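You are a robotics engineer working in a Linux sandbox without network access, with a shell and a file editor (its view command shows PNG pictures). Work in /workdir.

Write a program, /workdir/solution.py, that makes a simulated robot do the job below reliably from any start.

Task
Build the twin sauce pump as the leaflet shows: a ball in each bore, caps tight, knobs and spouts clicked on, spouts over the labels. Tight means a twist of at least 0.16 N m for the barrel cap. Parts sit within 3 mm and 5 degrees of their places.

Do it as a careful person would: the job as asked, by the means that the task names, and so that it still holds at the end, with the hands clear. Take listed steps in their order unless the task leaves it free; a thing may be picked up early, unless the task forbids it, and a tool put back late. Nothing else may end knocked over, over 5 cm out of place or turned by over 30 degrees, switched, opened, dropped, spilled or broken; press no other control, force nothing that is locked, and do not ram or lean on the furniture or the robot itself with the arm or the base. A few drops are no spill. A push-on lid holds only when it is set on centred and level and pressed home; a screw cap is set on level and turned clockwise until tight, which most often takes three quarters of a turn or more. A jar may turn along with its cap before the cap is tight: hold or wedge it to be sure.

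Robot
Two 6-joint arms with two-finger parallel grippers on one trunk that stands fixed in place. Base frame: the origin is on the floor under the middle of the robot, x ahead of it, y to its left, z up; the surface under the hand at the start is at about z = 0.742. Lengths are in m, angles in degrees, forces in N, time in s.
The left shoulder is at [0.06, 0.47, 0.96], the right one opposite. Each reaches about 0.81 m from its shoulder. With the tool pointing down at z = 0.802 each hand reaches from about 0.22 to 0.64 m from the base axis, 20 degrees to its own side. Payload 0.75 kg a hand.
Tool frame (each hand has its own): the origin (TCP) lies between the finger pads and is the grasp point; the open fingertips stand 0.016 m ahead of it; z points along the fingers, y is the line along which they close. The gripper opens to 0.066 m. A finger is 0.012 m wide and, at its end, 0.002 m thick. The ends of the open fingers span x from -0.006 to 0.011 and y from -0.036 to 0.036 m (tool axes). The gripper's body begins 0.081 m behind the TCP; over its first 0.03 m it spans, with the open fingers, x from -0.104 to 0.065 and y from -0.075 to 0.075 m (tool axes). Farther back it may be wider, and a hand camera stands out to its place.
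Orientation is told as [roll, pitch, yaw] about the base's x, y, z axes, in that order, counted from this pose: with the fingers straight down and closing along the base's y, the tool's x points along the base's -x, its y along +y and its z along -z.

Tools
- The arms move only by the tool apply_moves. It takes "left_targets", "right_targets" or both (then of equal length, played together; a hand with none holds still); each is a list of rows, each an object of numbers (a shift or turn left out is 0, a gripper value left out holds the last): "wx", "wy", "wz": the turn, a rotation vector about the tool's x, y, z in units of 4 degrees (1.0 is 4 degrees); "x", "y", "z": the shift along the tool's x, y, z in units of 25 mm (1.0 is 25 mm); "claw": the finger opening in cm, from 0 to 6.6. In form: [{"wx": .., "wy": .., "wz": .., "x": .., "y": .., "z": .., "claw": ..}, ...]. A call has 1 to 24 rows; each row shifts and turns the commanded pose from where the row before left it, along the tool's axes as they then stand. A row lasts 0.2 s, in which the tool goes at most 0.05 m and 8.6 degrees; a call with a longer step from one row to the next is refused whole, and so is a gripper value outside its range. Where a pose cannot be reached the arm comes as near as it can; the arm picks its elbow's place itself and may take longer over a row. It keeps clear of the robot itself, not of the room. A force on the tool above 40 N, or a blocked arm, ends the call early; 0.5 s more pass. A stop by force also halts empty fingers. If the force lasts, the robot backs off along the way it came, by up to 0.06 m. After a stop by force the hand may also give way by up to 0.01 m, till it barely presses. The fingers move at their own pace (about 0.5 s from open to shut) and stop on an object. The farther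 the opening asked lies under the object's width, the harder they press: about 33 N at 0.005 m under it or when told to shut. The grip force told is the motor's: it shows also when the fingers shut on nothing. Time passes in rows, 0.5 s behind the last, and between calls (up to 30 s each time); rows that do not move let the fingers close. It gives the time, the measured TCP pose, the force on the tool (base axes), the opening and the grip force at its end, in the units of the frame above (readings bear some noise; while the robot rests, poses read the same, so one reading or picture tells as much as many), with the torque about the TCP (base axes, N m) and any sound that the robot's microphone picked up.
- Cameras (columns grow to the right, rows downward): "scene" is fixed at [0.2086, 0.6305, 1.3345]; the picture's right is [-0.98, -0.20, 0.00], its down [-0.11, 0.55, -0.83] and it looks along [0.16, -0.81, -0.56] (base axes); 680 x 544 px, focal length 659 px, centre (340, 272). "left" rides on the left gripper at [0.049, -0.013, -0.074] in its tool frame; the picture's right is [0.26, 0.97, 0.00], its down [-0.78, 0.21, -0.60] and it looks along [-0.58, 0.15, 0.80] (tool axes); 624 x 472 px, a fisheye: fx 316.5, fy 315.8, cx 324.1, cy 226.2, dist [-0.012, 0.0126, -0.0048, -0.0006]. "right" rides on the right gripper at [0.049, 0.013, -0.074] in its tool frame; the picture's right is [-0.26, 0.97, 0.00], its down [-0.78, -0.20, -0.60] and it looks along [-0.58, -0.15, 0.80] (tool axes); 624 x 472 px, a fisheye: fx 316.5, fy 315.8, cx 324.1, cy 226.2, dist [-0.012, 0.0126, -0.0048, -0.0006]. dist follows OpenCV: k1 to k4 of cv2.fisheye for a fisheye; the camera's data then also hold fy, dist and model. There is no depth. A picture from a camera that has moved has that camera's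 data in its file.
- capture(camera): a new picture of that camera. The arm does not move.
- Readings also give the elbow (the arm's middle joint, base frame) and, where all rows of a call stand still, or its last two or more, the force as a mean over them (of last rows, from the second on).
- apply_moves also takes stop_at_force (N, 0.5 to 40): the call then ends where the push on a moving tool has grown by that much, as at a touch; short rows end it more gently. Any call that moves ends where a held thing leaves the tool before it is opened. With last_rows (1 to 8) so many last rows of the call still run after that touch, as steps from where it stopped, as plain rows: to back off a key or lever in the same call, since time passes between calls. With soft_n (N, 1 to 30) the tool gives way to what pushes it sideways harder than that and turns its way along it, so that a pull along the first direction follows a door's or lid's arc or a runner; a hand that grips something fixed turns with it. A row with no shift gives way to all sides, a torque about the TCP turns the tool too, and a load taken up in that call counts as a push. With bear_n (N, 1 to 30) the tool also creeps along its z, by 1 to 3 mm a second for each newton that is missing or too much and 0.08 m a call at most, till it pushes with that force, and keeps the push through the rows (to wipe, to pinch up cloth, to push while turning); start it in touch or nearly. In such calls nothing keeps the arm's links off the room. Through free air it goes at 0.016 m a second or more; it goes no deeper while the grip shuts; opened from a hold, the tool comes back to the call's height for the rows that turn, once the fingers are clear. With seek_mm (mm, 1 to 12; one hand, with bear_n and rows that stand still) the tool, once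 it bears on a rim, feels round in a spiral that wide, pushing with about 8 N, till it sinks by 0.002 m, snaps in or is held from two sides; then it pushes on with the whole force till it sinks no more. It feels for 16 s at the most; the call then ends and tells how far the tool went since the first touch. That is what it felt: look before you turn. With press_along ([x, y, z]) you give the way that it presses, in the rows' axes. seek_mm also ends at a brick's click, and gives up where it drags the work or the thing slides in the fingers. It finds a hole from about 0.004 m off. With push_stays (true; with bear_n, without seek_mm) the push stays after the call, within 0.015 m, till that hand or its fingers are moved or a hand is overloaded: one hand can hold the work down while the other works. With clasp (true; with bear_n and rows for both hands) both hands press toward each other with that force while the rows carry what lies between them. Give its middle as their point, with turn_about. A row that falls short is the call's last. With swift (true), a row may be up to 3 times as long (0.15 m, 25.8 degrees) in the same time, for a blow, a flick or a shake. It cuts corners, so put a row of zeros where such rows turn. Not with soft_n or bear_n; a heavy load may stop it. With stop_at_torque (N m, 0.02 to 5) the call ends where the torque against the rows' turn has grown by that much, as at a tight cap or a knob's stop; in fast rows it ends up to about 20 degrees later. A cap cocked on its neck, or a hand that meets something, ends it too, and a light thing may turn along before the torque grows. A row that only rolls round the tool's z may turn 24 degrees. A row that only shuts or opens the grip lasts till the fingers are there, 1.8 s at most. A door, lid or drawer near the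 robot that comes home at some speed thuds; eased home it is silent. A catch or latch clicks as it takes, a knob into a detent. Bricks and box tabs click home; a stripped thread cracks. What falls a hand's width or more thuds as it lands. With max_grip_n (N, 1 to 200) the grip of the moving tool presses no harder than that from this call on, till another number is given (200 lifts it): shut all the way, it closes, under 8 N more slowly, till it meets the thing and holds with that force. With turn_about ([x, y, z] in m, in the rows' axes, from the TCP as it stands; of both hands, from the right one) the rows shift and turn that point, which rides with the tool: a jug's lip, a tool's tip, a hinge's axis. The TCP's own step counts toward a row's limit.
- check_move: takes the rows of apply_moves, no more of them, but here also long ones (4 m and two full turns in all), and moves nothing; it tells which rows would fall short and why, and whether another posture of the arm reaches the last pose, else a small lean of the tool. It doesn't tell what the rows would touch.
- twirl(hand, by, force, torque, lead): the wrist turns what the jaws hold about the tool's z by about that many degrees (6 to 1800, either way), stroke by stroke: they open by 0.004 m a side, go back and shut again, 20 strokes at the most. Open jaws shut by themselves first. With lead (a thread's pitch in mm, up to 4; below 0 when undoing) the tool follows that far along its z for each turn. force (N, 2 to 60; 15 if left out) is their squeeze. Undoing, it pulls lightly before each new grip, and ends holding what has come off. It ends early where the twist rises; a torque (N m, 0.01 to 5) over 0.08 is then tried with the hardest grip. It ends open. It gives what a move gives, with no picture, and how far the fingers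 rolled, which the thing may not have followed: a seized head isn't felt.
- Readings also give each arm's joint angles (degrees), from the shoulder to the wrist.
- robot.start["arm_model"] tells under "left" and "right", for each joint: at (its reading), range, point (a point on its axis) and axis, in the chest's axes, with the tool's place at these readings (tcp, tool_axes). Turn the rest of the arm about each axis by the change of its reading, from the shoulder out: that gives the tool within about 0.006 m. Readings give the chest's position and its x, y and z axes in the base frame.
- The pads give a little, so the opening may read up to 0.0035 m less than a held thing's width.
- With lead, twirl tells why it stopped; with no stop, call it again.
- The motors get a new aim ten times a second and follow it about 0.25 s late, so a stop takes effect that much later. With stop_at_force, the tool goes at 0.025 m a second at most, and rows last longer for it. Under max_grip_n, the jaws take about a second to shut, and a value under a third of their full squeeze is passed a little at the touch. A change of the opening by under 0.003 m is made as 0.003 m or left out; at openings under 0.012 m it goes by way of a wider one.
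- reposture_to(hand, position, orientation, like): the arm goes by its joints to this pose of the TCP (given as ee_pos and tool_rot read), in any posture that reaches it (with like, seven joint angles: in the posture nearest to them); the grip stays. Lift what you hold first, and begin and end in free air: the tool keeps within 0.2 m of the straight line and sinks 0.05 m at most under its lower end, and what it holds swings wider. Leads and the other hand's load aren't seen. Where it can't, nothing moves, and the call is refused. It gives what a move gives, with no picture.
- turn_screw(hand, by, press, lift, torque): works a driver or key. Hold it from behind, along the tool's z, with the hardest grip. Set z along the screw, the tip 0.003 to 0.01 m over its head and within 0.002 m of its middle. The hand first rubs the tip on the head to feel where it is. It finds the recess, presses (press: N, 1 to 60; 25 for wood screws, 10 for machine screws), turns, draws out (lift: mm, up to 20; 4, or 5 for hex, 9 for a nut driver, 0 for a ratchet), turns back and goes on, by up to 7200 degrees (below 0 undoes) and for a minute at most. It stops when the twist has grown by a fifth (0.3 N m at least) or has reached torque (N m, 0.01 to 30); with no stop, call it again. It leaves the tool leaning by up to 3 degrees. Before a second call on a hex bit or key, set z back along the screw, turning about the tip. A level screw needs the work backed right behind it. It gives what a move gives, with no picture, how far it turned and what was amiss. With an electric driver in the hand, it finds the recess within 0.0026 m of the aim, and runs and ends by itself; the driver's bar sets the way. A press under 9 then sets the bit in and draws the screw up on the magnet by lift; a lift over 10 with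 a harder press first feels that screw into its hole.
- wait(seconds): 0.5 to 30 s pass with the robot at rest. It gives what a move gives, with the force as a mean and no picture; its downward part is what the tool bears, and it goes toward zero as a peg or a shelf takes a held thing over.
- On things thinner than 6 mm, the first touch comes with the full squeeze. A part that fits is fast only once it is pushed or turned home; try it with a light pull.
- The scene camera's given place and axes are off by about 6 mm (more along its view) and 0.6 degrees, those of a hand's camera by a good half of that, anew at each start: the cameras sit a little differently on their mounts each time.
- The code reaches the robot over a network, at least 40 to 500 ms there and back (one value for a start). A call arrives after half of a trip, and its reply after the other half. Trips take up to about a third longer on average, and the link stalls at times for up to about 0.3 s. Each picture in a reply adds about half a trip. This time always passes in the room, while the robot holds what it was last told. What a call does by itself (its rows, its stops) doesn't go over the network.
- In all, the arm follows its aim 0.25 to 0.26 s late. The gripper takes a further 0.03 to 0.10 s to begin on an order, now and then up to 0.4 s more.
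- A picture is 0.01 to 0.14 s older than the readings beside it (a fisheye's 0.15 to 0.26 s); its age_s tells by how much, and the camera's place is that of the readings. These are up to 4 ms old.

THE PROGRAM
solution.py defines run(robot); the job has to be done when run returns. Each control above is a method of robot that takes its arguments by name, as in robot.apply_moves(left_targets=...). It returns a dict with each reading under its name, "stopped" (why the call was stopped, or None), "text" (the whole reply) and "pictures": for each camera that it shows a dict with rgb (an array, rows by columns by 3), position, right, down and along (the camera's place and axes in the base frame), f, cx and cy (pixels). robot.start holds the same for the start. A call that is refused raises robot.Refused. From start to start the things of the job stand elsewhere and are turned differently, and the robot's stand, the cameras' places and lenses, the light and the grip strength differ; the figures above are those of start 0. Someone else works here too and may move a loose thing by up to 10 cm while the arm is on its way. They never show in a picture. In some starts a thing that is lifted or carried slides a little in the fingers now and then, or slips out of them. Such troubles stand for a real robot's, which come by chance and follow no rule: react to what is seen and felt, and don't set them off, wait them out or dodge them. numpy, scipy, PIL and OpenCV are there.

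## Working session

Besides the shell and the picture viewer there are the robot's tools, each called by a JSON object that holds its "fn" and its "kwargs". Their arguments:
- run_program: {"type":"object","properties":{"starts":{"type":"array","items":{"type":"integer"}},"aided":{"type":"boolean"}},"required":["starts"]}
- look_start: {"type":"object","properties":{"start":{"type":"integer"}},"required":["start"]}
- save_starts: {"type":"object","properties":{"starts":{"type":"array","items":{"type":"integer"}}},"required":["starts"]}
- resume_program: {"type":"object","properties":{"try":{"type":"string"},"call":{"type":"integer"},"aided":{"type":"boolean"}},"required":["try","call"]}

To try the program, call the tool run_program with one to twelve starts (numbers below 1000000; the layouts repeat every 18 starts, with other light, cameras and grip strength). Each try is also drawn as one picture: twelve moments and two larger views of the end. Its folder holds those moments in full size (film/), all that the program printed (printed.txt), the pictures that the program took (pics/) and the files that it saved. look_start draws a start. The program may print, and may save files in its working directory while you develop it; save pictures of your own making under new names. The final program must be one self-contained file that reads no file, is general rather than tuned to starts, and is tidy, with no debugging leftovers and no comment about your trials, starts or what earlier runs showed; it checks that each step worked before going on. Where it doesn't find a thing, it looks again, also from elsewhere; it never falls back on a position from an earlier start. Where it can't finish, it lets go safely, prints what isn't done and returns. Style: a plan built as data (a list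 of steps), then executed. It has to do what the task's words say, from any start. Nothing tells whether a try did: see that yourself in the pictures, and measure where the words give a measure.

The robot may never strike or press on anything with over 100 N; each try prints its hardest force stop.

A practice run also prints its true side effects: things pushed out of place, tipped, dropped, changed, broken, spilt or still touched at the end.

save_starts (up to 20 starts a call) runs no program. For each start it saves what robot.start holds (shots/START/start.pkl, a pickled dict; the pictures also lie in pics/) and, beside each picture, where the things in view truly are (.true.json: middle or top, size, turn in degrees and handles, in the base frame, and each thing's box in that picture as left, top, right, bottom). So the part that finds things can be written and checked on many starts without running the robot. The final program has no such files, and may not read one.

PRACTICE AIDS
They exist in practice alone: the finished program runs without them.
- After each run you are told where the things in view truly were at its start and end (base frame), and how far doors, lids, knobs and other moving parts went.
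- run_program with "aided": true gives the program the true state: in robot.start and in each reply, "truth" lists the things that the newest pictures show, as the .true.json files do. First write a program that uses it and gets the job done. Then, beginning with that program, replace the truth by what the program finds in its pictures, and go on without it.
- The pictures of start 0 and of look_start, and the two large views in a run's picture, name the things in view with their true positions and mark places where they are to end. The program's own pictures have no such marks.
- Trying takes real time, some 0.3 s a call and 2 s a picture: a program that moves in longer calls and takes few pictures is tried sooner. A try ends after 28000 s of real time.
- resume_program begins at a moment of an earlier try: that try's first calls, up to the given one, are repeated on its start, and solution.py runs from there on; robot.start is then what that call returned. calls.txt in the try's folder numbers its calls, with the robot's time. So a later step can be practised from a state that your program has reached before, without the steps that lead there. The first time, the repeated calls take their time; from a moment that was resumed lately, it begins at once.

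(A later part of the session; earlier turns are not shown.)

```bash
cd /workdir && ls . src dev tmp | head -200 && wc -l src/*.py && cat build.py
```

```text
.:
build.py
dev
pics
runs
shots
solution.py
src
start0
tmp

dev:
D14.npy
D16.npy
E007.pkl
M.pkl
P.pkl
P0.pkl
S.pkl
SP.pkl
base.py
e1.py
e2.py
e3.py
fit0.py
hook.py
lay.py
lg.py
pf.py
r34.sh
sol.py
t1.py
t10.py
t11.py
t12.py
t13.py
t14.py
t15.py
t16.py
t17.py
t18.py
t19.py
t2.py
t20.py
t21.py
t22.py
t23.py
t24.py
t25.py
t26.py
t27.py
t2b.py
t3.py
t30.py
t31.py
t32.py
t33.py
t34.py
t35.py
t36.py
t37.py
t38.py
t39.py
t4.py
t40.py
t41.py
t42.py
t43.py
t5.py
t6.py
t7.py
t8.py
t9.py
ut.py
v1.py
v2.py
x1.py
x2.py
x3.py
x4.py
x5.py
x6.py

src:
a_geometry.py
b_shapes.py
c_models.py
d_vision.py
d_z_search.py
e_arm.py
f_room.py
g_grips.py
h_station.py
i_builder.py
j_plan.py

tmp:
L0.pkl
L1.pkl
L12.pkl
L13.pkl
L14.pkl
L15.pkl
L16.pkl
L2.pkl
L3.pkl
L4.pkl
L5.pkl
L6.pkl
L7.pkl
L8.pkl
L9.pkl
a.png
b.png
sheet_left_0.png
sheet_left_1.png
sheet_right_0.png
sheet_right_1.png
sheet_scene_0.png
sheet_scene_1.png
src_ctx4
   91 src/a_geometry.py
  100 src/b_shapes.py
   91 src/c_models.py
  225 src/d_vision.py
   91 src/d_z_search.py
  267 src/e_arm.py
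   79 src/f_room.py
  194 src/g_grips.py
  237 src/h_station.py
  370 src/i_builder.py
   61 src/j_plan.py
 1806 total
import sys,glob,pickle,base64,zlib
parts=[open(f).read() for f in sorted(glob.glob('/workdir/src/*.py'))]
open('/workdir/dev/sol.py','w').write(''.join(parts))
extra=[]
for a in sys.argv[1:]:
    if '@' in a:
        run,label=a.split('@'); L=pickle.load(open(glob.glob(f'/workdir/runs/{run}*/log.pkl')[0],'rb'))
        d=[s for s in L['snaps'] if str(s['label'])==label][-1]; print('resume',glob.glob(f'/workdir/runs/{run}*')[0].split('/')[-1],'call',d['call'])
        extra.append('SNAP=%r\n'%base64.b64encode(zlib.compress(pickle.dumps(d))).decode())
    else: extra.append(open('/workdir/dev/'+a).read())
open('/workdir/solution.py','w').write(''.join(parts+extra))
```

```bash
cd /workdir && cat src/a_geometry.py src/b_shapes.py src/c_models.py
```

```text
"""Builds the twin sauce pump with two soft arms and their hand cameras.

All work is planned in the station frame: its origin lies on the mat under the middle of the pump's
plate, x points from the labels to the barrels and y to the ketchup side. Each arm is calibrated
against the pump by its own camera. Lengths are in m, angles in radians unless they are named.
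"""
from dataclasses import dataclass, replace
from functools import cached_property

import cv2
import numpy as np
from scipy.optimize import least_squares
from scipy.spatial.transform import Rotation

MM = 0.001
DEG = np.pi / 180
X, Y, Z = np.eye(3)


class Trouble(Exception):
    """A step did not go as planned."""


# ---------------------------------------------------------------------------------------------
# Poses (4 x 4 matrices)
# ---------------------------------------------------------------------------------------------

def unit(v):
    return v / (np.linalg.norm(v, axis=-1, keepdims=True) + 1e-12)


def turn(vector):
    """The rotation matrix of a rotation vector."""
    return cv2.Rodrigues(np.asarray(vector, float))[0]


def pose(place=(0, 0, 0), axes=np.eye(3)):
    frame = np.eye(4)
    frame[:3, :3], frame[:3, 3] = axes, place
    return frame


def spun(vector):
    return pose(axes=turn(vector))


def inverse(frame):
    return pose(-frame[:3, :3].T @ frame[:3, 3], frame[:3, :3].T)


def placed(frame, points):
    return np.asarray(points, float) @ frame[:3, :3].T + frame[:3, 3]


def nudge(step):
    """The pose of a shift and a rotation vector."""
    return pose(step[:3], turn(step[3:]))


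def between(start, end):
    """The step for which start @ nudge(step) is end."""
    change = inverse(start) @ end
    return np.r_[change[:3, 3], Rotation.from_matrix(change[:3, :3]).as_rotvec()]


def raised(frame, height):
    return pose(height * Z) @ frame


def angle(a, b):
    return np.arccos(np.clip(unit(a) @ unit(b), -1, 1))


def wrapped(angles):
    return (angles + np.pi) % (2 * np.pi) - np.pi


def aligning(a, b):
    """The smallest rotation that takes direction a to direction b."""
    return turn(unit(np.cross(a, b)) * angle(a, b))


def levelled(frame, point=np.zeros(3)):
    """The pose turned upright about one of its points."""
    return pose(placed(frame, point), aligning(frame[:3, 2], Z) @ frame[:3, :3]) @ pose(-point)


def pointing(place, heading, lean=0.0, roll=0.0):
    """A tool pose: fingers down, leaning toward the heading, rolled about their own length."""
    return pose(place, turn(heading * Z) @ turn((np.pi - lean) * Y) @ turn(roll * Z))


# ---------------------------------------------------------------------------------------------
# Shapes
# ---------------------------------------------------------------------------------------------

def along(a, b, spacing):
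    count = max(2, int(np.linalg.norm(b - a) / spacing))
    shares = (np.arange(count) + 0.5) / count
    return a + shares[:, None] * (b - a), np.tile(unit(b - a), (count, 1))


def around(centre, axis, radius, spacing):
    u = unit(np.cross(axis, X if abs(axis[0]) < 0.9 else Y))
    v = np.cross(axis, u)
    angles = np.linspace(0, 2 * np.pi, max(12, int(2 * np.pi * radius / spacing)), endpoint=False)
    cos, sin = np.cos(angles)[:, None], np.sin(angles)[:, None]
    return centre + radius * (cos * u + sin * v), cos * v - sin * u


class Shape:
    """The edges and solids of a thing in its own frame, given in mm.

    rings: level circles (x, y, z, radius); lines: pairs of ends; tubes: solid cylinders (end, end,
    radius); cores: cylinders that hide what is behind them but show no edge.
    """

    def __init__(self, rings=(), lines=(), tubes=(), cores=(), spacing=2.0):
        self.spacing = spacing * MM
        self.edges = [around(np.array(ring[:3]) * MM, Z, ring[3] * MM, self.spacing) for ring in rings]
        self.edges += [along(np.array(a) * MM, np.array(b) * MM, self.spacing) for a, b in lines]
        self.tubes = [(np.array(a) * MM, np.array(b) * MM, r * MM) for a, b, r in tubes]
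        self.solids = self.tubes + [(np.array(a) * MM, np.array(b) * MM, r * MM) for a, b, r in cores]
        self.skin = np.vstack([around(centre, unit(b - a), radius, 8 * MM)[0] for a, b, radius in self.solids
                               for centre in np.linspace(a, b, int(np.linalg.norm(b - a) / 0.015) + 2)])
        self.middle = (self.skin.min(0) + self.skin.max(0)) / 2
        self.span = np.linalg.norm(self.skin - self.middle, axis=1).max()

    def outline(self, eye):
        """Points on the edges seen from the eye, and the edges' directions there."""
        edges = list(self.edges)
        for a, b, radius in self.tubes:
            axis = unit(b - a)
            offset = eye - a - axis * ((eye - a) @ axis)
            cos = radius / np.linalg.norm(offset)
            if cos < 0.95:
                for side in (-1, 1):
                    out = cos * unit(offset) + side * np.sqrt(1 - cos ** 2) * np.cross(axis, unit(offset))
                    edges.append(along(a + radius * out, b + radius * out, self.spacing))
        points, tangents = (np.vstack(column) for column in zip(*edges))
        seen = ~self.hides(points, eye, -0.5 * MM)
        return points[seen], tangents[seen]

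    def patches(self, eye):
        """Points that are seen on the thing, and points that are seen just beside it."""
        sight = unit(self.middle - eye)
        u = unit(np.cross(sight, [0.6, 0.8, 0]))
        ticks = np.linspace(-1, 1, 19) * (self.span + 5 * MM)
        points = self.middle + (ticks[:, None, None] * u + ticks[:, None] * np.cross(sight, u)).reshape(-1, 3)
        behind = eye + 2 * (points - eye)
        on, fringe, near = (self.hides(behind, eye, margin * MM) for margin in (-0.5, 1, 5))
        return points[on], points[near & ~fringe]

    def posts(self, frame):
        """Upright cylinders (x, y, radius, top) that cover the thing."""
        posts = []
        for a, b, radius in self.solids:
            a, b = placed(frame, [a, b])
            slant = np.hypot(*(b - a)[:2])
            rise = radius * slant / np.linalg.norm(b - a)
            centres = np.linspace(a, b, int(slant / radius) + 2) if slant > 2 * MM else [max(a, b, key=lambda c: c[2])]
            posts += [(*centre[:2], radius, centre[2] + rise) for centre in centres]
        return posts

    def hides(self, points, eye, margin):
        """Which of the points lie behind a solid that is grown by the margin."""
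        hidden = np.zeros(len(points), bool)
        sight = eye - points
        for a, b, radius in self.solids:
            axis, length = unit(b - a), np.linalg.norm(b - a)
            height, climb = (points - a) @ axis, sight @ axis + 1e-12
            start, run = points - a - height[:, None] * axis, sight - climb[:, None] * axis
            square, mixed = (run ** 2).sum(1) + 1e-12, (start * run).sum(1)
            root = mixed ** 2 - square * ((start ** 2).sum(1) - (radius + margin) ** 2)
            half = np.sqrt(np.maximum(root, 0))
            low, high = (-margin - height) / climb, (length + margin - height) / climb
            enter = np.maximum(np.maximum((-mixed - half) / square, np.minimum(low, high)), 0)
            leave = np.minimum(np.minimum((-mixed + half) / square, np.maximum(low, high)), 1)
            hidden |= (root > 0) & (leave > enter)
        return hidden


def post(bottom, top, radius, x=0, y=0):
    return (x, y, bottom), (x, y, top), radius


def rectangle(x0, x1, y0, y1, z):
    corners = [(x0, y0, z), (x1, y0, z), (x1, y1, z), (x0, y1, z)]
    return list(zip(corners, corners[1:] + corners[:1]))


TABLE_HEIGHT = 0.742
PLATE_TOP = 5.0
BARREL_X, OUTLET_X, SIDE_Y = 25.0, -21.1, 50.0
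BARREL_TOP, OUTLET_TOP = 85.4, 49.2
LABEL = (-54.8, -40.0, 15.9, 84.1, 5.7)
LEAFLET_FOOT, LEAFLET_LEAN, LEAFLET_WIDTH, LEAFLET_TOP = 0.187, 30 * DEG, 0.42, 0.262


def pump_shape():
    rings, tubes, cores = [], [], []
    lines = rectangle(-54.6, 54.6, -89.4, 89.4, PLATE_TOP)
    for side in (-1, 1):
        y = side * SIDE_Y
        lines += rectangle(*LABEL[:2], side * LABEL[2], side * LABEL[3], LABEL[4])
        rings += [(BARREL_X, y, z, r) for z, r in ((PLATE_TOP, 17.8), (BARREL_TOP, 17.3), (BARREL_TOP - 1.7, 12.8))]
        rings += [(OUTLET_X, y, z, r) for z, r in ((PLATE_TOP, 15.4), (OUTLET_TOP - 0.5, 12), (OUTLET_TOP - 0.9, 8.3))]
        tubes += [post(PLATE_TOP, BARREL_TOP - 1.5, 17.8, BARREL_X, y), post(PLATE_TOP, 34, 15.4, OUTLET_X, y),
                  post(37, OUTLET_TOP - 1, 12, OUTLET_X, y)]
        cores.append(post(33, 38, 12, OUTLET_X, y))
    return Shape(rings, lines, tubes, cores=cores, spacing=3.5)


PUMP = pump_shape()


@dataclass(frozen=True, eq=False)
class Kind:
    """A kind of part. Its frame has the origin under its middle and z up, as it is built in."""
    name: str
    look: str           # what tells it from the table: red, yellow, light, dark or shiny
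    shape: Shape
    width: float        # between the jaws
    height: float
    grip: float         # where the pads hold it, above its foot
    squeeze: float      # N
    ups: tuple          # the directions in its frame that may point up where it lies

    def grounded(self, frame):
        """The pose raised or lowered so that the part touches the mat."""
        return raised(frame, -min(frame[2, 3], placed(frame, self.shape.skin)[:, 2].min()))

    @cached_property
    def rests(self):
        """The poses in which it may lie, with its middle over the origin."""
        poses = []
        for up in self.ups:
            rest = self.grounded(pose(axes=aligning(np.array(up, float), Z)) @ pose(-self.shape.middle))
            alike = self is not SPOUT and not any(up[:2])
            poses += [spun(heading * Z) @ rest for heading in ([0] if alike else np.arange(0, 360, 15) * DEG)]
        return poses


def kind(name, look, shape, width, height, grip, squeeze, lying=()):
    return Kind(name, look, shape, width * MM, height * MM, grip * MM, squeeze, ((0, 0, 1), *lying))


CAP_SHAPE = Shape([(0, 0, 17, 21.8), (0, 0, 0, 22.9), (0, 0, 17, 5.5)], tubes=[post(0, 14, 22.9)], cores=[post(14, 17, 21.8)])
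COLLAR_SHAPE = Shape([(0, 0, 11.5, 12.3), (0, 0, 0.3, 12.3), (0, 0, 12, 5.2)], tubes=[post(0, 11.8, 12.3)], spacing=1.5)
KNOB_SHAPE = Shape([(0, 0, 25, 12.95), (0, 0, 20.9, 16.85), (0, 0, 9.5, 16.85)], tubes=[post(9.5, 20.9, 16.85)],
                   cores=[post(20.9, 25, 12.95), post(0, 9.5, 9)])
SPOUT_SHAPE = Shape([(0, 0, 0, 16), (0, 0, 0, 12.7), (0, 0, 19.1, 16)],
                    tubes=[post(0, 19.1, 16), ((-3, 0, 33.5), (-33, 0, 37.3), 4.5), ((-36.9, 0, 35.1), (-41.3, 0, 27), 4.5)],
                    cores=[post(19.1, 23, 11), post(23, 33, 4.5), ((-33, 0, 37.3), (-36.9, 0, 35.1), 4.5)])
PLUNGER_SHAPE = Shape([(0, 0, 16, 12.5), (0, 0, 112, 4), (0, 0, 122, 2.2)],
                      tubes=[post(0, 16, 12.5), post(16, 112, 4), post(112, 121, 3)])

# Of a ball, only the side that mirrors the room stands out; the rest mirrors the mat.
BALL = kind("ball", "shiny", Shape([(0, 0, 10.3, 5.8)], cores=[post(6.8, 13.8, 5.8)]), 14, 14, 7.5, 15)
SPOUT = kind("spout", "light", SPOUT_SHAPE, 32, 43, 13, 200, [(-0.1, 0.77, -0.63), (-0.1, -0.77, -0.63)])
PLUNGER = kind("plunger", "light", PLUNGER_SHAPE, 8, 122, 78, 200)
CAPS = {colour: kind(f"{colour} cap", colour, CAP_SHAPE, 46, 17, 8, 200) for colour in ("red", "yellow")}
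SPRING = kind("spring", "shiny", Shape([(0, 0, 36, 9)], tubes=[post(0, 36, 9)]), 18, 36, 22, 12)
COLLARS = {colour: kind(f"{colour} collar", colour, COLLAR_SHAPE, 24.6, 12, 6.5, 20) for colour in ("red", "yellow")}
KNOB = kind("knob", "dark", KNOB_SHAPE, 33.7, 25, 14, 200)

# The finger on the tool's +y side with the jaws shut: edges that its camera sees sharply, and the
# corners of its tip, shank and root.
FINGER_EDGES = [((5.5, -0.05, 15.65), (-0.5, -0.05, 15.6)), ((-2.3, 0.16, 13.5), (-24.1, 6.24, -46.9)),
                ((0.05, 2.39, -7.2), (-15.8, 6.81, -51.1)), ((8.6, 2.44, 14.1), (15.8, 18.83, -22.3))]
FINGER_TIP = [(-1.6, 0, 15.6), (8.3, 0, 15.6), (-1.6, 1.8, 15.6), (8.3, 1.8, 15.6)]
FINGER_SHANK = [(-17.8, 4.5, -29.5), (19, 4.5, -29.5), (-17.8, 18, -29.5), (17.2, 22.1, -29.5)]
FINGER_ROOT = [(-27, 7, -55), (29, 7, -55), (-27, 27, -55), (29, 28, -55), (25, 27, -40), (25, 5.5, -40),
               (-25, 7, -81), (24, 7, -81), (-25, 28, -81), (24, 28, -81)]
PAD = np.array([3.3, 0, 15.6]) * MM
HOLD = PAD - 3.5 * MM * Z
WIDEST = 66 * MM


def finger(points, opening, side):
    return (np.array(points) * MM + opening / 2 * Y) * [1, side, 1]
```

```bash
cd /workdir && cat src/e_arm.py src/f_room.py
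```

```text
# ---------------------------------------------------------------------------------------------
# The arms
# ---------------------------------------------------------------------------------------------

# Joints: waist, shoulder, elbow, forearm roll, wrist pitch, wrist roll.
DEAD_BAND = np.array([0.12, 0.72, 0.3, 0.06, 0.08, 0.08]) * DEG     # how far a moving joint trails
JOG = np.array([0, 0, 0, 0, 0, 1.6]) * DEG                           # makes the motors take up a small step
STIFFNESS = np.array([43, 265, 227, 10.4, 37, 10.4])                 # N m per radian
LOWEST_JOINTS = np.array([-150, -60, 22, -110, 15, -165]) * DEG
HIGHEST_JOINTS = np.array([150, 76, 155, 110, 120, 165]) * DEG
LONGEST_REACH = 0.59                                                 # from the shoulder to the wrist
# How far the joint zeros, the arm's stand, the camera's mount and the fingers are likely off.
ERROR_SPREAD = np.r_[np.array([15, 0.3, 0.4, 4, 3, 5]) * DEG, spread_of((500, 500, 10), (0.5, 0.5, 0.01)),
                     spread_of(4, 0.4), np.array([1, 1, 0.5]) * MM]
NO_ERRORS = np.r_[np.zeros(8), -TABLE_HEIGHT, np.zeros(12)]


class Arm:
    """One arm. 'Read' poses are those of the motors; all others are true poses in the station frame."""

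    def __init__(self, robot, name):
        self.robot, self.name, self.side = robot, name, 1 if name == "left" else -1
        start = robot.start
        model = start["arm_model"][name]
        shoulder, elbow, wrist = (np.array(model["point"][k]) for k in (1, 3, 5))
        self.shoulder = shoulder + start["chest position"]
        self.lengths = [np.linalg.norm(a - b) for a, b in ((shoulder, elbow), (elbow, wrist), (wrist, model["tcp"]))]
        self.errors = NO_ERRORS.copy()
        self.sightings, self.fingers = [], None
        self.note(start)
        self.aim = self.read            # the pose that the motors were last told
        self.wish = self.joints         # the joint angles that were meant by it
        self.bias, self.lead, self.push = np.zeros((3, 6))      # added to them against sag and friction, and to press
        self.load = None                # the pose of the held part in the tool frame
        self.snapped = False
        self.first_picture = picture = start["pictures"][name]
        axes = Rotation.from_matrix(np.stack([picture[k] for k in ("right", "down", "along")], 1)).as_matrix()
        self.nominal_mount = inverse(self.read) @ pose(picture["position"], axes)

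    # Kinematics

    def links(self, joints):
        """The frames of the six joints and of the tool, by the motors."""
        frames, frame = [], pose(self.shoulder)
        for value, axis, length in zip(joints, (Z, Y, Y, Z, Y, Z), (0, *self.lengths[:2], 0, 0, self.lengths[2])):
            frame = frame @ spun(value * axis)
            frames.append(frame)
            frame = frame @ pose(length * Z)
        return frames + [frame]

    def solve(self, frame):
        """The joint angles of a read pose."""
        upper, fore, hand = self.lengths
        wrist = frame[:3, 3] - hand * frame[:3, 2] - self.shoulder
        waist = np.arctan2(wrist[1], wrist[0])
        elbow = np.arccos(np.clip((wrist @ wrist - upper ** 2 - fore ** 2) / (2 * upper * fore), -1, 1))
        shoulder = angle(Z, wrist) - np.arctan2(fore * np.sin(elbow), upper + fore * np.cos(elbow))
        rest = (turn(waist * Z) @ turn((shoulder + elbow) * Y)).T @ frame[:3, :3]
        return np.array([waist, shoulder, elbow, np.arctan2(rest[1, 2], rest[0, 2]),
                         np.arccos(np.clip(rest[2, 2], -1, 1)), np.arctan2(rest[2, 1], -rest[2, 0])])

    def tool_at(self, joints, errors=None):
        errors = self.errors if errors is None else errors
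        return nudge(errors[6:12]) @ self.links(joints + errors[:6])[-1] @ pose(errors[18:])

    def mount(self, errors=None):
        return nudge((self.errors if errors is None else errors)[12:18]) @ self.nominal_mount

    def joints_for(self, tool):
        return wrapped(self.solve(inverse(nudge(self.errors[6:12])) @ tool @ pose(-self.errors[18:])) - self.errors[:6])

    def slack(self, tool):
        """How far the joints stay from their limits at this pose; below 0 it is out of reach."""
        joints = self.joints_for(tool)
        return min((joints - LOWEST_JOINTS).min(), (HIGHEST_JOINTS - joints).min())

    def jacobian(self, point):
        """How a point of the hand shifts and turns with each joint."""
        frames = nudge(self.errors[6:12]) @ self.links(self.joints + self.errors[:6])
        axes = np.array([frame[:3, k] for frame, k in zip(frames, (2, 1, 1, 2, 1, 2))])
        arms = point - frames[:6, :3, 3]
        return np.vstack([np.cross(axes, arms).T, axes.T])

    @property
    def tool(self):
        return self.tool_at(self.joints)

    @property
    def base(self):
        return placed(nudge(self.errors[6:12]), self.shoulder)

    def heading(self, place):
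        """The direction from the shoulder to a place."""
        return np.arctan2(place[1] - self.base[1], place[0] - self.base[0])

    def calibrate(self):
        """Fits the arm's errors to its sightings of the pump and of its own fingers."""
        def whiten(fit, floor):
            return np.linalg.cholesky(np.linalg.inv(np.linalg.inv(fit.firmness) + np.diag(floor ** 2))).T

        weights = [whiten(fit, spread_of(0.25, 0.05)) for _, _, fit in self.sightings]
        finger_weight = whiten(self.fingers, spread_of(0.15, 0.1))

        def misfit(errors):
            rows = [(errors - NO_ERRORS) / ERROR_SPREAD, finger_weight @ between(self.fingers.pose, nudge(-errors[12:18]))]
            for (joints, camera, fit), weight in zip(self.sightings, weights):
                seen = camera @ inverse(self.tool_at(joints, errors) @ self.mount(errors))
                rows.append(weight @ between(fit.pose, seen))
            return np.concatenate(rows)

        result = least_squares(misfit, self.errors, x_scale=ERROR_SPREAD / 10, loss="soft_l1")
        self.errors = result.x
        return np.linalg.norm(result.fun[len(NO_ERRORS) + 6:].reshape(-1, 6), axis=1)

    # Talking to the robot

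    def note(self, reply):
        axes = Rotation.from_euler("xyz", reply[self.name + "_tool_rot"], degrees=True).as_matrix()
        self.read = pose(reply[self.name + "_ee_pos"], axes @ np.diag([-1, 1, -1]))
        self.joints = self.solve(self.read)
        self.opening = reply[self.name + "_grip_width"]
        self.reply = reply

    def send(self, path, opening=None, rest=2, **options):
        """Commands a path of joint angles."""
        rows, frame = [], self.aim
        for joints in path:
            goal = self.links(joints)[-1]
            step = between(frame, goal)
            count = int(max(np.linalg.norm(step[:3]) / 0.045, np.linalg.norm(step[3:]) / (8.2 * DEG))) + 1
            for left in range(count, 0, -1):
                step = between(frame, goal) / left
                rows.append(dict(zip(("x", "y", "z", "wx", "wy", "wz"), np.r_[step[:3] / 0.025, step[3:] / (4 * DEG)].tolist())))
                frame = frame @ nudge(step)
        rows += [{"x": 0.0} for _ in range(rest)]
        if opening is not None:
            rows[0]["claw"] = float(np.clip(opening, 0, WIDEST) * 100)
        for first in range(0, len(rows), 24):
            reply = self.robot.apply_moves(**{self.name + "_targets": rows[first:first + 24]}, **options)
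            self.note(reply)
            self.snapped |= "snap" in str(reply.get("heard"))
            if reply["stopped"] or "out of reach" in reply["text"]:
                self.aim, self.wish = self.read, self.joints
                self.bias, self.lead, self.push = np.zeros((3, 6))
                raise Trouble(f"the {self.name} arm was stopped: {reply['stopped'] or 'out of reach'}")
        self.aim = frame

    def look(self):
        picture = self.robot.capture(camera=self.name)["pictures"][self.name]
        return View(picture, self.tool, self.mount(), self.opening, self.joints)

    # Moving

    def follow(self, path, **options):
        """Goes through these joint angles, leading each joint by its dead band."""
        commands = []
        for joints in path:
            self.lead = np.clip(self.lead + 6 * (joints - self.wish), -DEAD_BAND, DEAD_BAND)
            self.wish = joints
            commands.append(joints + self.bias + self.lead + self.push)
        self.send(commands, **options)

    def travel(self, path, **options):
        """A move through free air: what the joints fall short by is made up for in the next one."""
        self.follow(path, **options)
        self.bias = self.bias + 0.7 * (self.wish - self.joints)

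    def swing(self, start, end):
        """Joint angles, one set a row, that lead from one set to another with the wrist on a straight line."""
        wrists = [self.links(joints)[4][:3, 3] for joints in (start, end)]
        count = int(max(np.linalg.norm(wrists[1] - wrists[0]) / 0.03, np.abs(end - start).max() / (6 * DEG))) + 1
        path = []
        for share in np.linspace(0, 1, count + 1)[1:]:
            wrist = wrists[0] + share * (wrists[1] - wrists[0])
            path.append(np.r_[self.solve(pose(wrist + self.lengths[2] * Z))[:3], (start + share * (end - start))[3:]])
        return path

    def lifted(self, joints, level):
        """The joint angles with the wrist raised to a level, and drawn in as far as that needs."""
        tool = self.tool_at(joints)
        wrist = tool[:3, 3] - self.lengths[2] * tool[:3, 2] - self.base
        height = max(wrist[2], level - self.base[2])
        scale = min(1, np.sqrt(max(LONGEST_REACH ** 2 - height ** 2, 0.01)) / np.hypot(*wrist[:2]))
        shifted = pose(np.r_[wrist[:2] * scale, height] - wrist) @ tool
        return np.clip(self.joints_for(shifted), LOWEST_JOINTS, HIGHEST_JOINTS)

    def facing(self, target, distance, heading, lean, roll=0.0):
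        """The tool pose from which the camera sees a target just beyond the fingertips."""
        eye = self.mount()[:3, 3]
        sight = unit(np.array([0, 0, 0.1]) - eye)
        tool = pointing(target, heading, lean, roll)
        return tool @ pose(-eye - distance * sight)

    def line(self, goal, pace):
        """Joint angles, one set a row, that lead straight to a pose."""
        start = self.tool_at(self.wish)
        step = between(start, goal)
        count = int(max(np.linalg.norm(step[:3]) / pace, np.linalg.norm(step[3:]) / (5 * DEG))) + 1
        return [self.joints_for(start @ nudge(step * k / count)) for k in range(1, count + 1)]

    def glide(self, goal, pace=8 * MM):
        self.follow(self.line(goal, pace), rest=1)

    def height(self, point):
        return placed(self.tool, point)[2]

    def rise(self, point, level):
        """Lifts a point of the hand straight up to a level, or as far as the arm reaches."""
        for _ in range(2):
            start, missing = self.tool_at(self.wish), level - self.height(point)
            lifts = [lift for lift in np.arange(missing, 4 * MM, -5 * MM) if self.slack(raised(start, lift)) > -5 * DEG]
            if lifts:
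                self.glide(raised(start, lifts[0]))

    def lower(self, goal, point, pace=5 * MM, patience=7 * MM):
        """Goes down over a pose till a point of the hand truly is at its height there.

        Tells whether it got there. It gives up where the hand falls behind by more than its patience.
        """
        level = placed(goal, point)[2]
        above, owed = placed(self.tool_at(self.wish), point)[2] - level, 0
        while self.height(point) > level + 0.8 * MM:
            before = self.height(point)
            step = min(pace, before - level + 0.3 * MM, (before - level) / 2 + 2 * MM)
            above -= step
            self.glide(raised(goal, above))
            owed = max(0, owed + step - 2 * (before - self.height(point)))
            if owed > patience:
                self.glide(raised(goal, above + owed))
                return False
        return True

    def approach(self, goal, point, tolerance=0.55 * MM):
        """Comes down to a pose through free air, and brings a point of the hand closely to its place there."""
        self.glide(raised(goal, placed(self.tool_at(self.wish), point)[2] - placed(goal, point)[2]))
        if not self.lower(goal, point, 15 * MM, 16 * MM):
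            raise Trouble(f"something is in the {self.name} hand's way")
        self.trim(point, tolerance)

    def trim(self, point, tolerance):
        """Takes out what a point of the hand is off sideways, by the wrist, which has little friction."""
        weights = np.r_[1, 1, 0, [0.02] * 3]
        for _ in range(5):
            goal, here = self.tool_at(self.wish), placed(self.tool, point)
            miss = np.r_[placed(goal, point) - here, Rotation.from_matrix(goal[:3, :3] @ self.tool[:3, :3].T).as_rotvec()]
            if np.hypot(*miss[:2]) < tolerance:
                return
            self.bias[3:] += 0.8 * np.linalg.lstsq(self.jacobian(here)[:, 3:] * weights[:, None], miss * weights, rcond=None)[0]
            self.lead[1:3] *= 0.5
            self.follow([self.wish + JOG, self.wish], rest=2)

    def bear(self, point, force):
        """From now on, presses a point of the hand down on what it rests on with this force (N)."""
        meant = self.tool_at(self.wish)
        self.wish = self.joints_for(raised(meant, self.height(point) - placed(meant, point)[2]))
        self.push = self.jacobian(placed(self.tool, point))[:3].T @ (-force * Z) / STIFFNESS
        self.lead = DEAD_BAND * np.tanh(2 * self.push / DEAD_BAND)
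        start, end = self.solve(self.aim), self.wish + self.bias + self.lead + self.push
        self.send([start + share * (end - start) for share in (1 / 3, 2 / 3, 1)])

    def twist(self):
        """How far the hand lags behind a clockwise turn about the vertical."""
        return Rotation.from_matrix(self.tool[:3, :3] @ self.tool_at(self.wish)[:3, :3].T).as_rotvec()[2]

    def jaws(self, opening, force=200):
        self.send([], opening=opening, rest=4, max_grip_n=force)

# ---------------------------------------------------------------------------------------------
# Keeping clear of things
# ---------------------------------------------------------------------------------------------

def box_skin(x0, x1, y0, y1, z0, z1):
    """Points on the faces of a box that is given in mm."""
    ticks = [np.linspace(a, b, int((b - a) / 11) + 2) for a, b in ((x0, x1), (y0, y1), (z0, z1))]
    points = np.stack(np.meshgrid(*ticks), -1).reshape(-1, 3)
    return points[((points == [x0, y0, z0]) | (points == [x1, y1, z1])).any(1)] * MM


def finger_skin():
    tip, shank = np.array(FINGER_TIP), np.array(FINGER_SHANK)
    levels = [tip + share * (shank - tip) for share in np.linspace(0, 1, 9)] + [np.array(FINGER_ROOT[:4])]
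    return np.vstack([level[::2] + share * (level[1::2] - level[::2]) for level in levels for share in np.linspace(0, 1, 5)])


# The fingers' rail, the camera, the motor, the housing opposite the camera, and the wrist.
HAND_SKIN = np.vstack([box_skin(-19, 19, -75, 75, -96, -71), box_skin(19, 63, -25, 25, -93, -69),
                       box_skin(-42, 20, -25, 25, -131, -84), box_skin(-105, -42, -25, 25, -135, -91),
                       box_skin(-30, 30, -30, 30, -185, -131), box_skin(-38, 38, -38, 38, -235, -185)])
FINGER_SKIN = finger_skin()


def fingers_at(tool, opening):
    return placed(tool, np.vstack([finger(FINGER_SKIN, opening, side) for side in (-1, 1)]))


class Room:
    """What the hands must keep clear of: the table, the leaflet, posts and blocks."""

    def __init__(self, posts=(), blocks=(), leaflet=None):
        self.posts = np.array(posts).reshape(-1, 4)         # x, y, radius, top
        self.blocks = np.array(blocks).reshape(-1, 5)       # x, y, half length, half width, top
        self.leaflet = leaflet                              # the least and the greatest y that it covers

    def gaps(self, points):
        """For each point, about its distance from the nearest thing that stands on the table."""
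        x, y, z = points.T[:, :, None]
        posts = self.posts[self.posts[:, 3] > z.min() - 0.04].T
        blocks = self.blocks.T
        sideways = np.hstack([np.hypot(x - posts[0], y - posts[1]) - posts[2],
                              np.maximum(np.abs(x - blocks[0]) - blocks[2], np.abs(y - blocks[1]) - blocks[3])])
        gaps = np.maximum(sideways, z - np.r_[posts[3], blocks[4]]).min(1, initial=1)
        if self.leaflet is None:
            return gaps
        before = (LEAFLET_FOOT - x) * np.cos(LEAFLET_LEAN) + z * np.sin(LEAFLET_LEAN)
        return np.minimum(gaps, np.max([before, self.leaflet[0] - y, y - self.leaflet[1], z - LEAFLET_TOP], axis=0)[:, 0])

    def clearance(self, tool, opening):
        """The room left round the hand; its body counts as a little larger than it is."""
        body = placed(tool, HAND_SKIN)
        return min(min(self.gaps(body).min(), body[:, 2].min()) - 4 * MM, self.gaps(fingers_at(tool, opening)).min())

    def route(self, arm, goal, load=None):
        """A path of joint angles to the goal; the load is given as points in the tool frame."""
        def room_at(tool):
            carried = placed(tool, PAD[None] if load is None else load)
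            return min(self.clearance(tool, arm.opening), self.gaps(carried).min(), carried[:, 2].min() - 22 * MM)

        def wanted(tool):
            return min(26 * MM, *(room - 3 * MM + 0.25 * np.linalg.norm(tool[:3, 3] - place) for room, place in ends))

        start, end = arm.wish, arm.joints_for(goal)
        ends = [(room_at(tool), tool[:3, 3]) for tool in (arm.tool_at(start), goal)]
        best = (-np.inf, None)
        for level in (0, *np.arange(0.28, 0.56, 0.03)):
            stops = [start, arm.lifted(start, level), arm.lifted(end, level), end] if level else [start, end]
            path = [joints for a, b in zip(stops, stops[1:]) if np.abs(a - b).max() > 1e-3 for joints in arm.swing(a, b)]
            tools = [arm.tool_at(joints) for joints in path + [(a + b) / 2 for a, b in zip([start] + path, path)]]
            spare = min((room_at(tool) - wanted(tool) for tool in tools), default=0)
            if spare >= 0:
                return path or [end]
            best = max(best, (spare, path), key=lambda pair: pair[0])
        if best[0] < -15 * MM:
            raise Trouble(f"the {arm.name} arm has no free way")
        return best[1]
```

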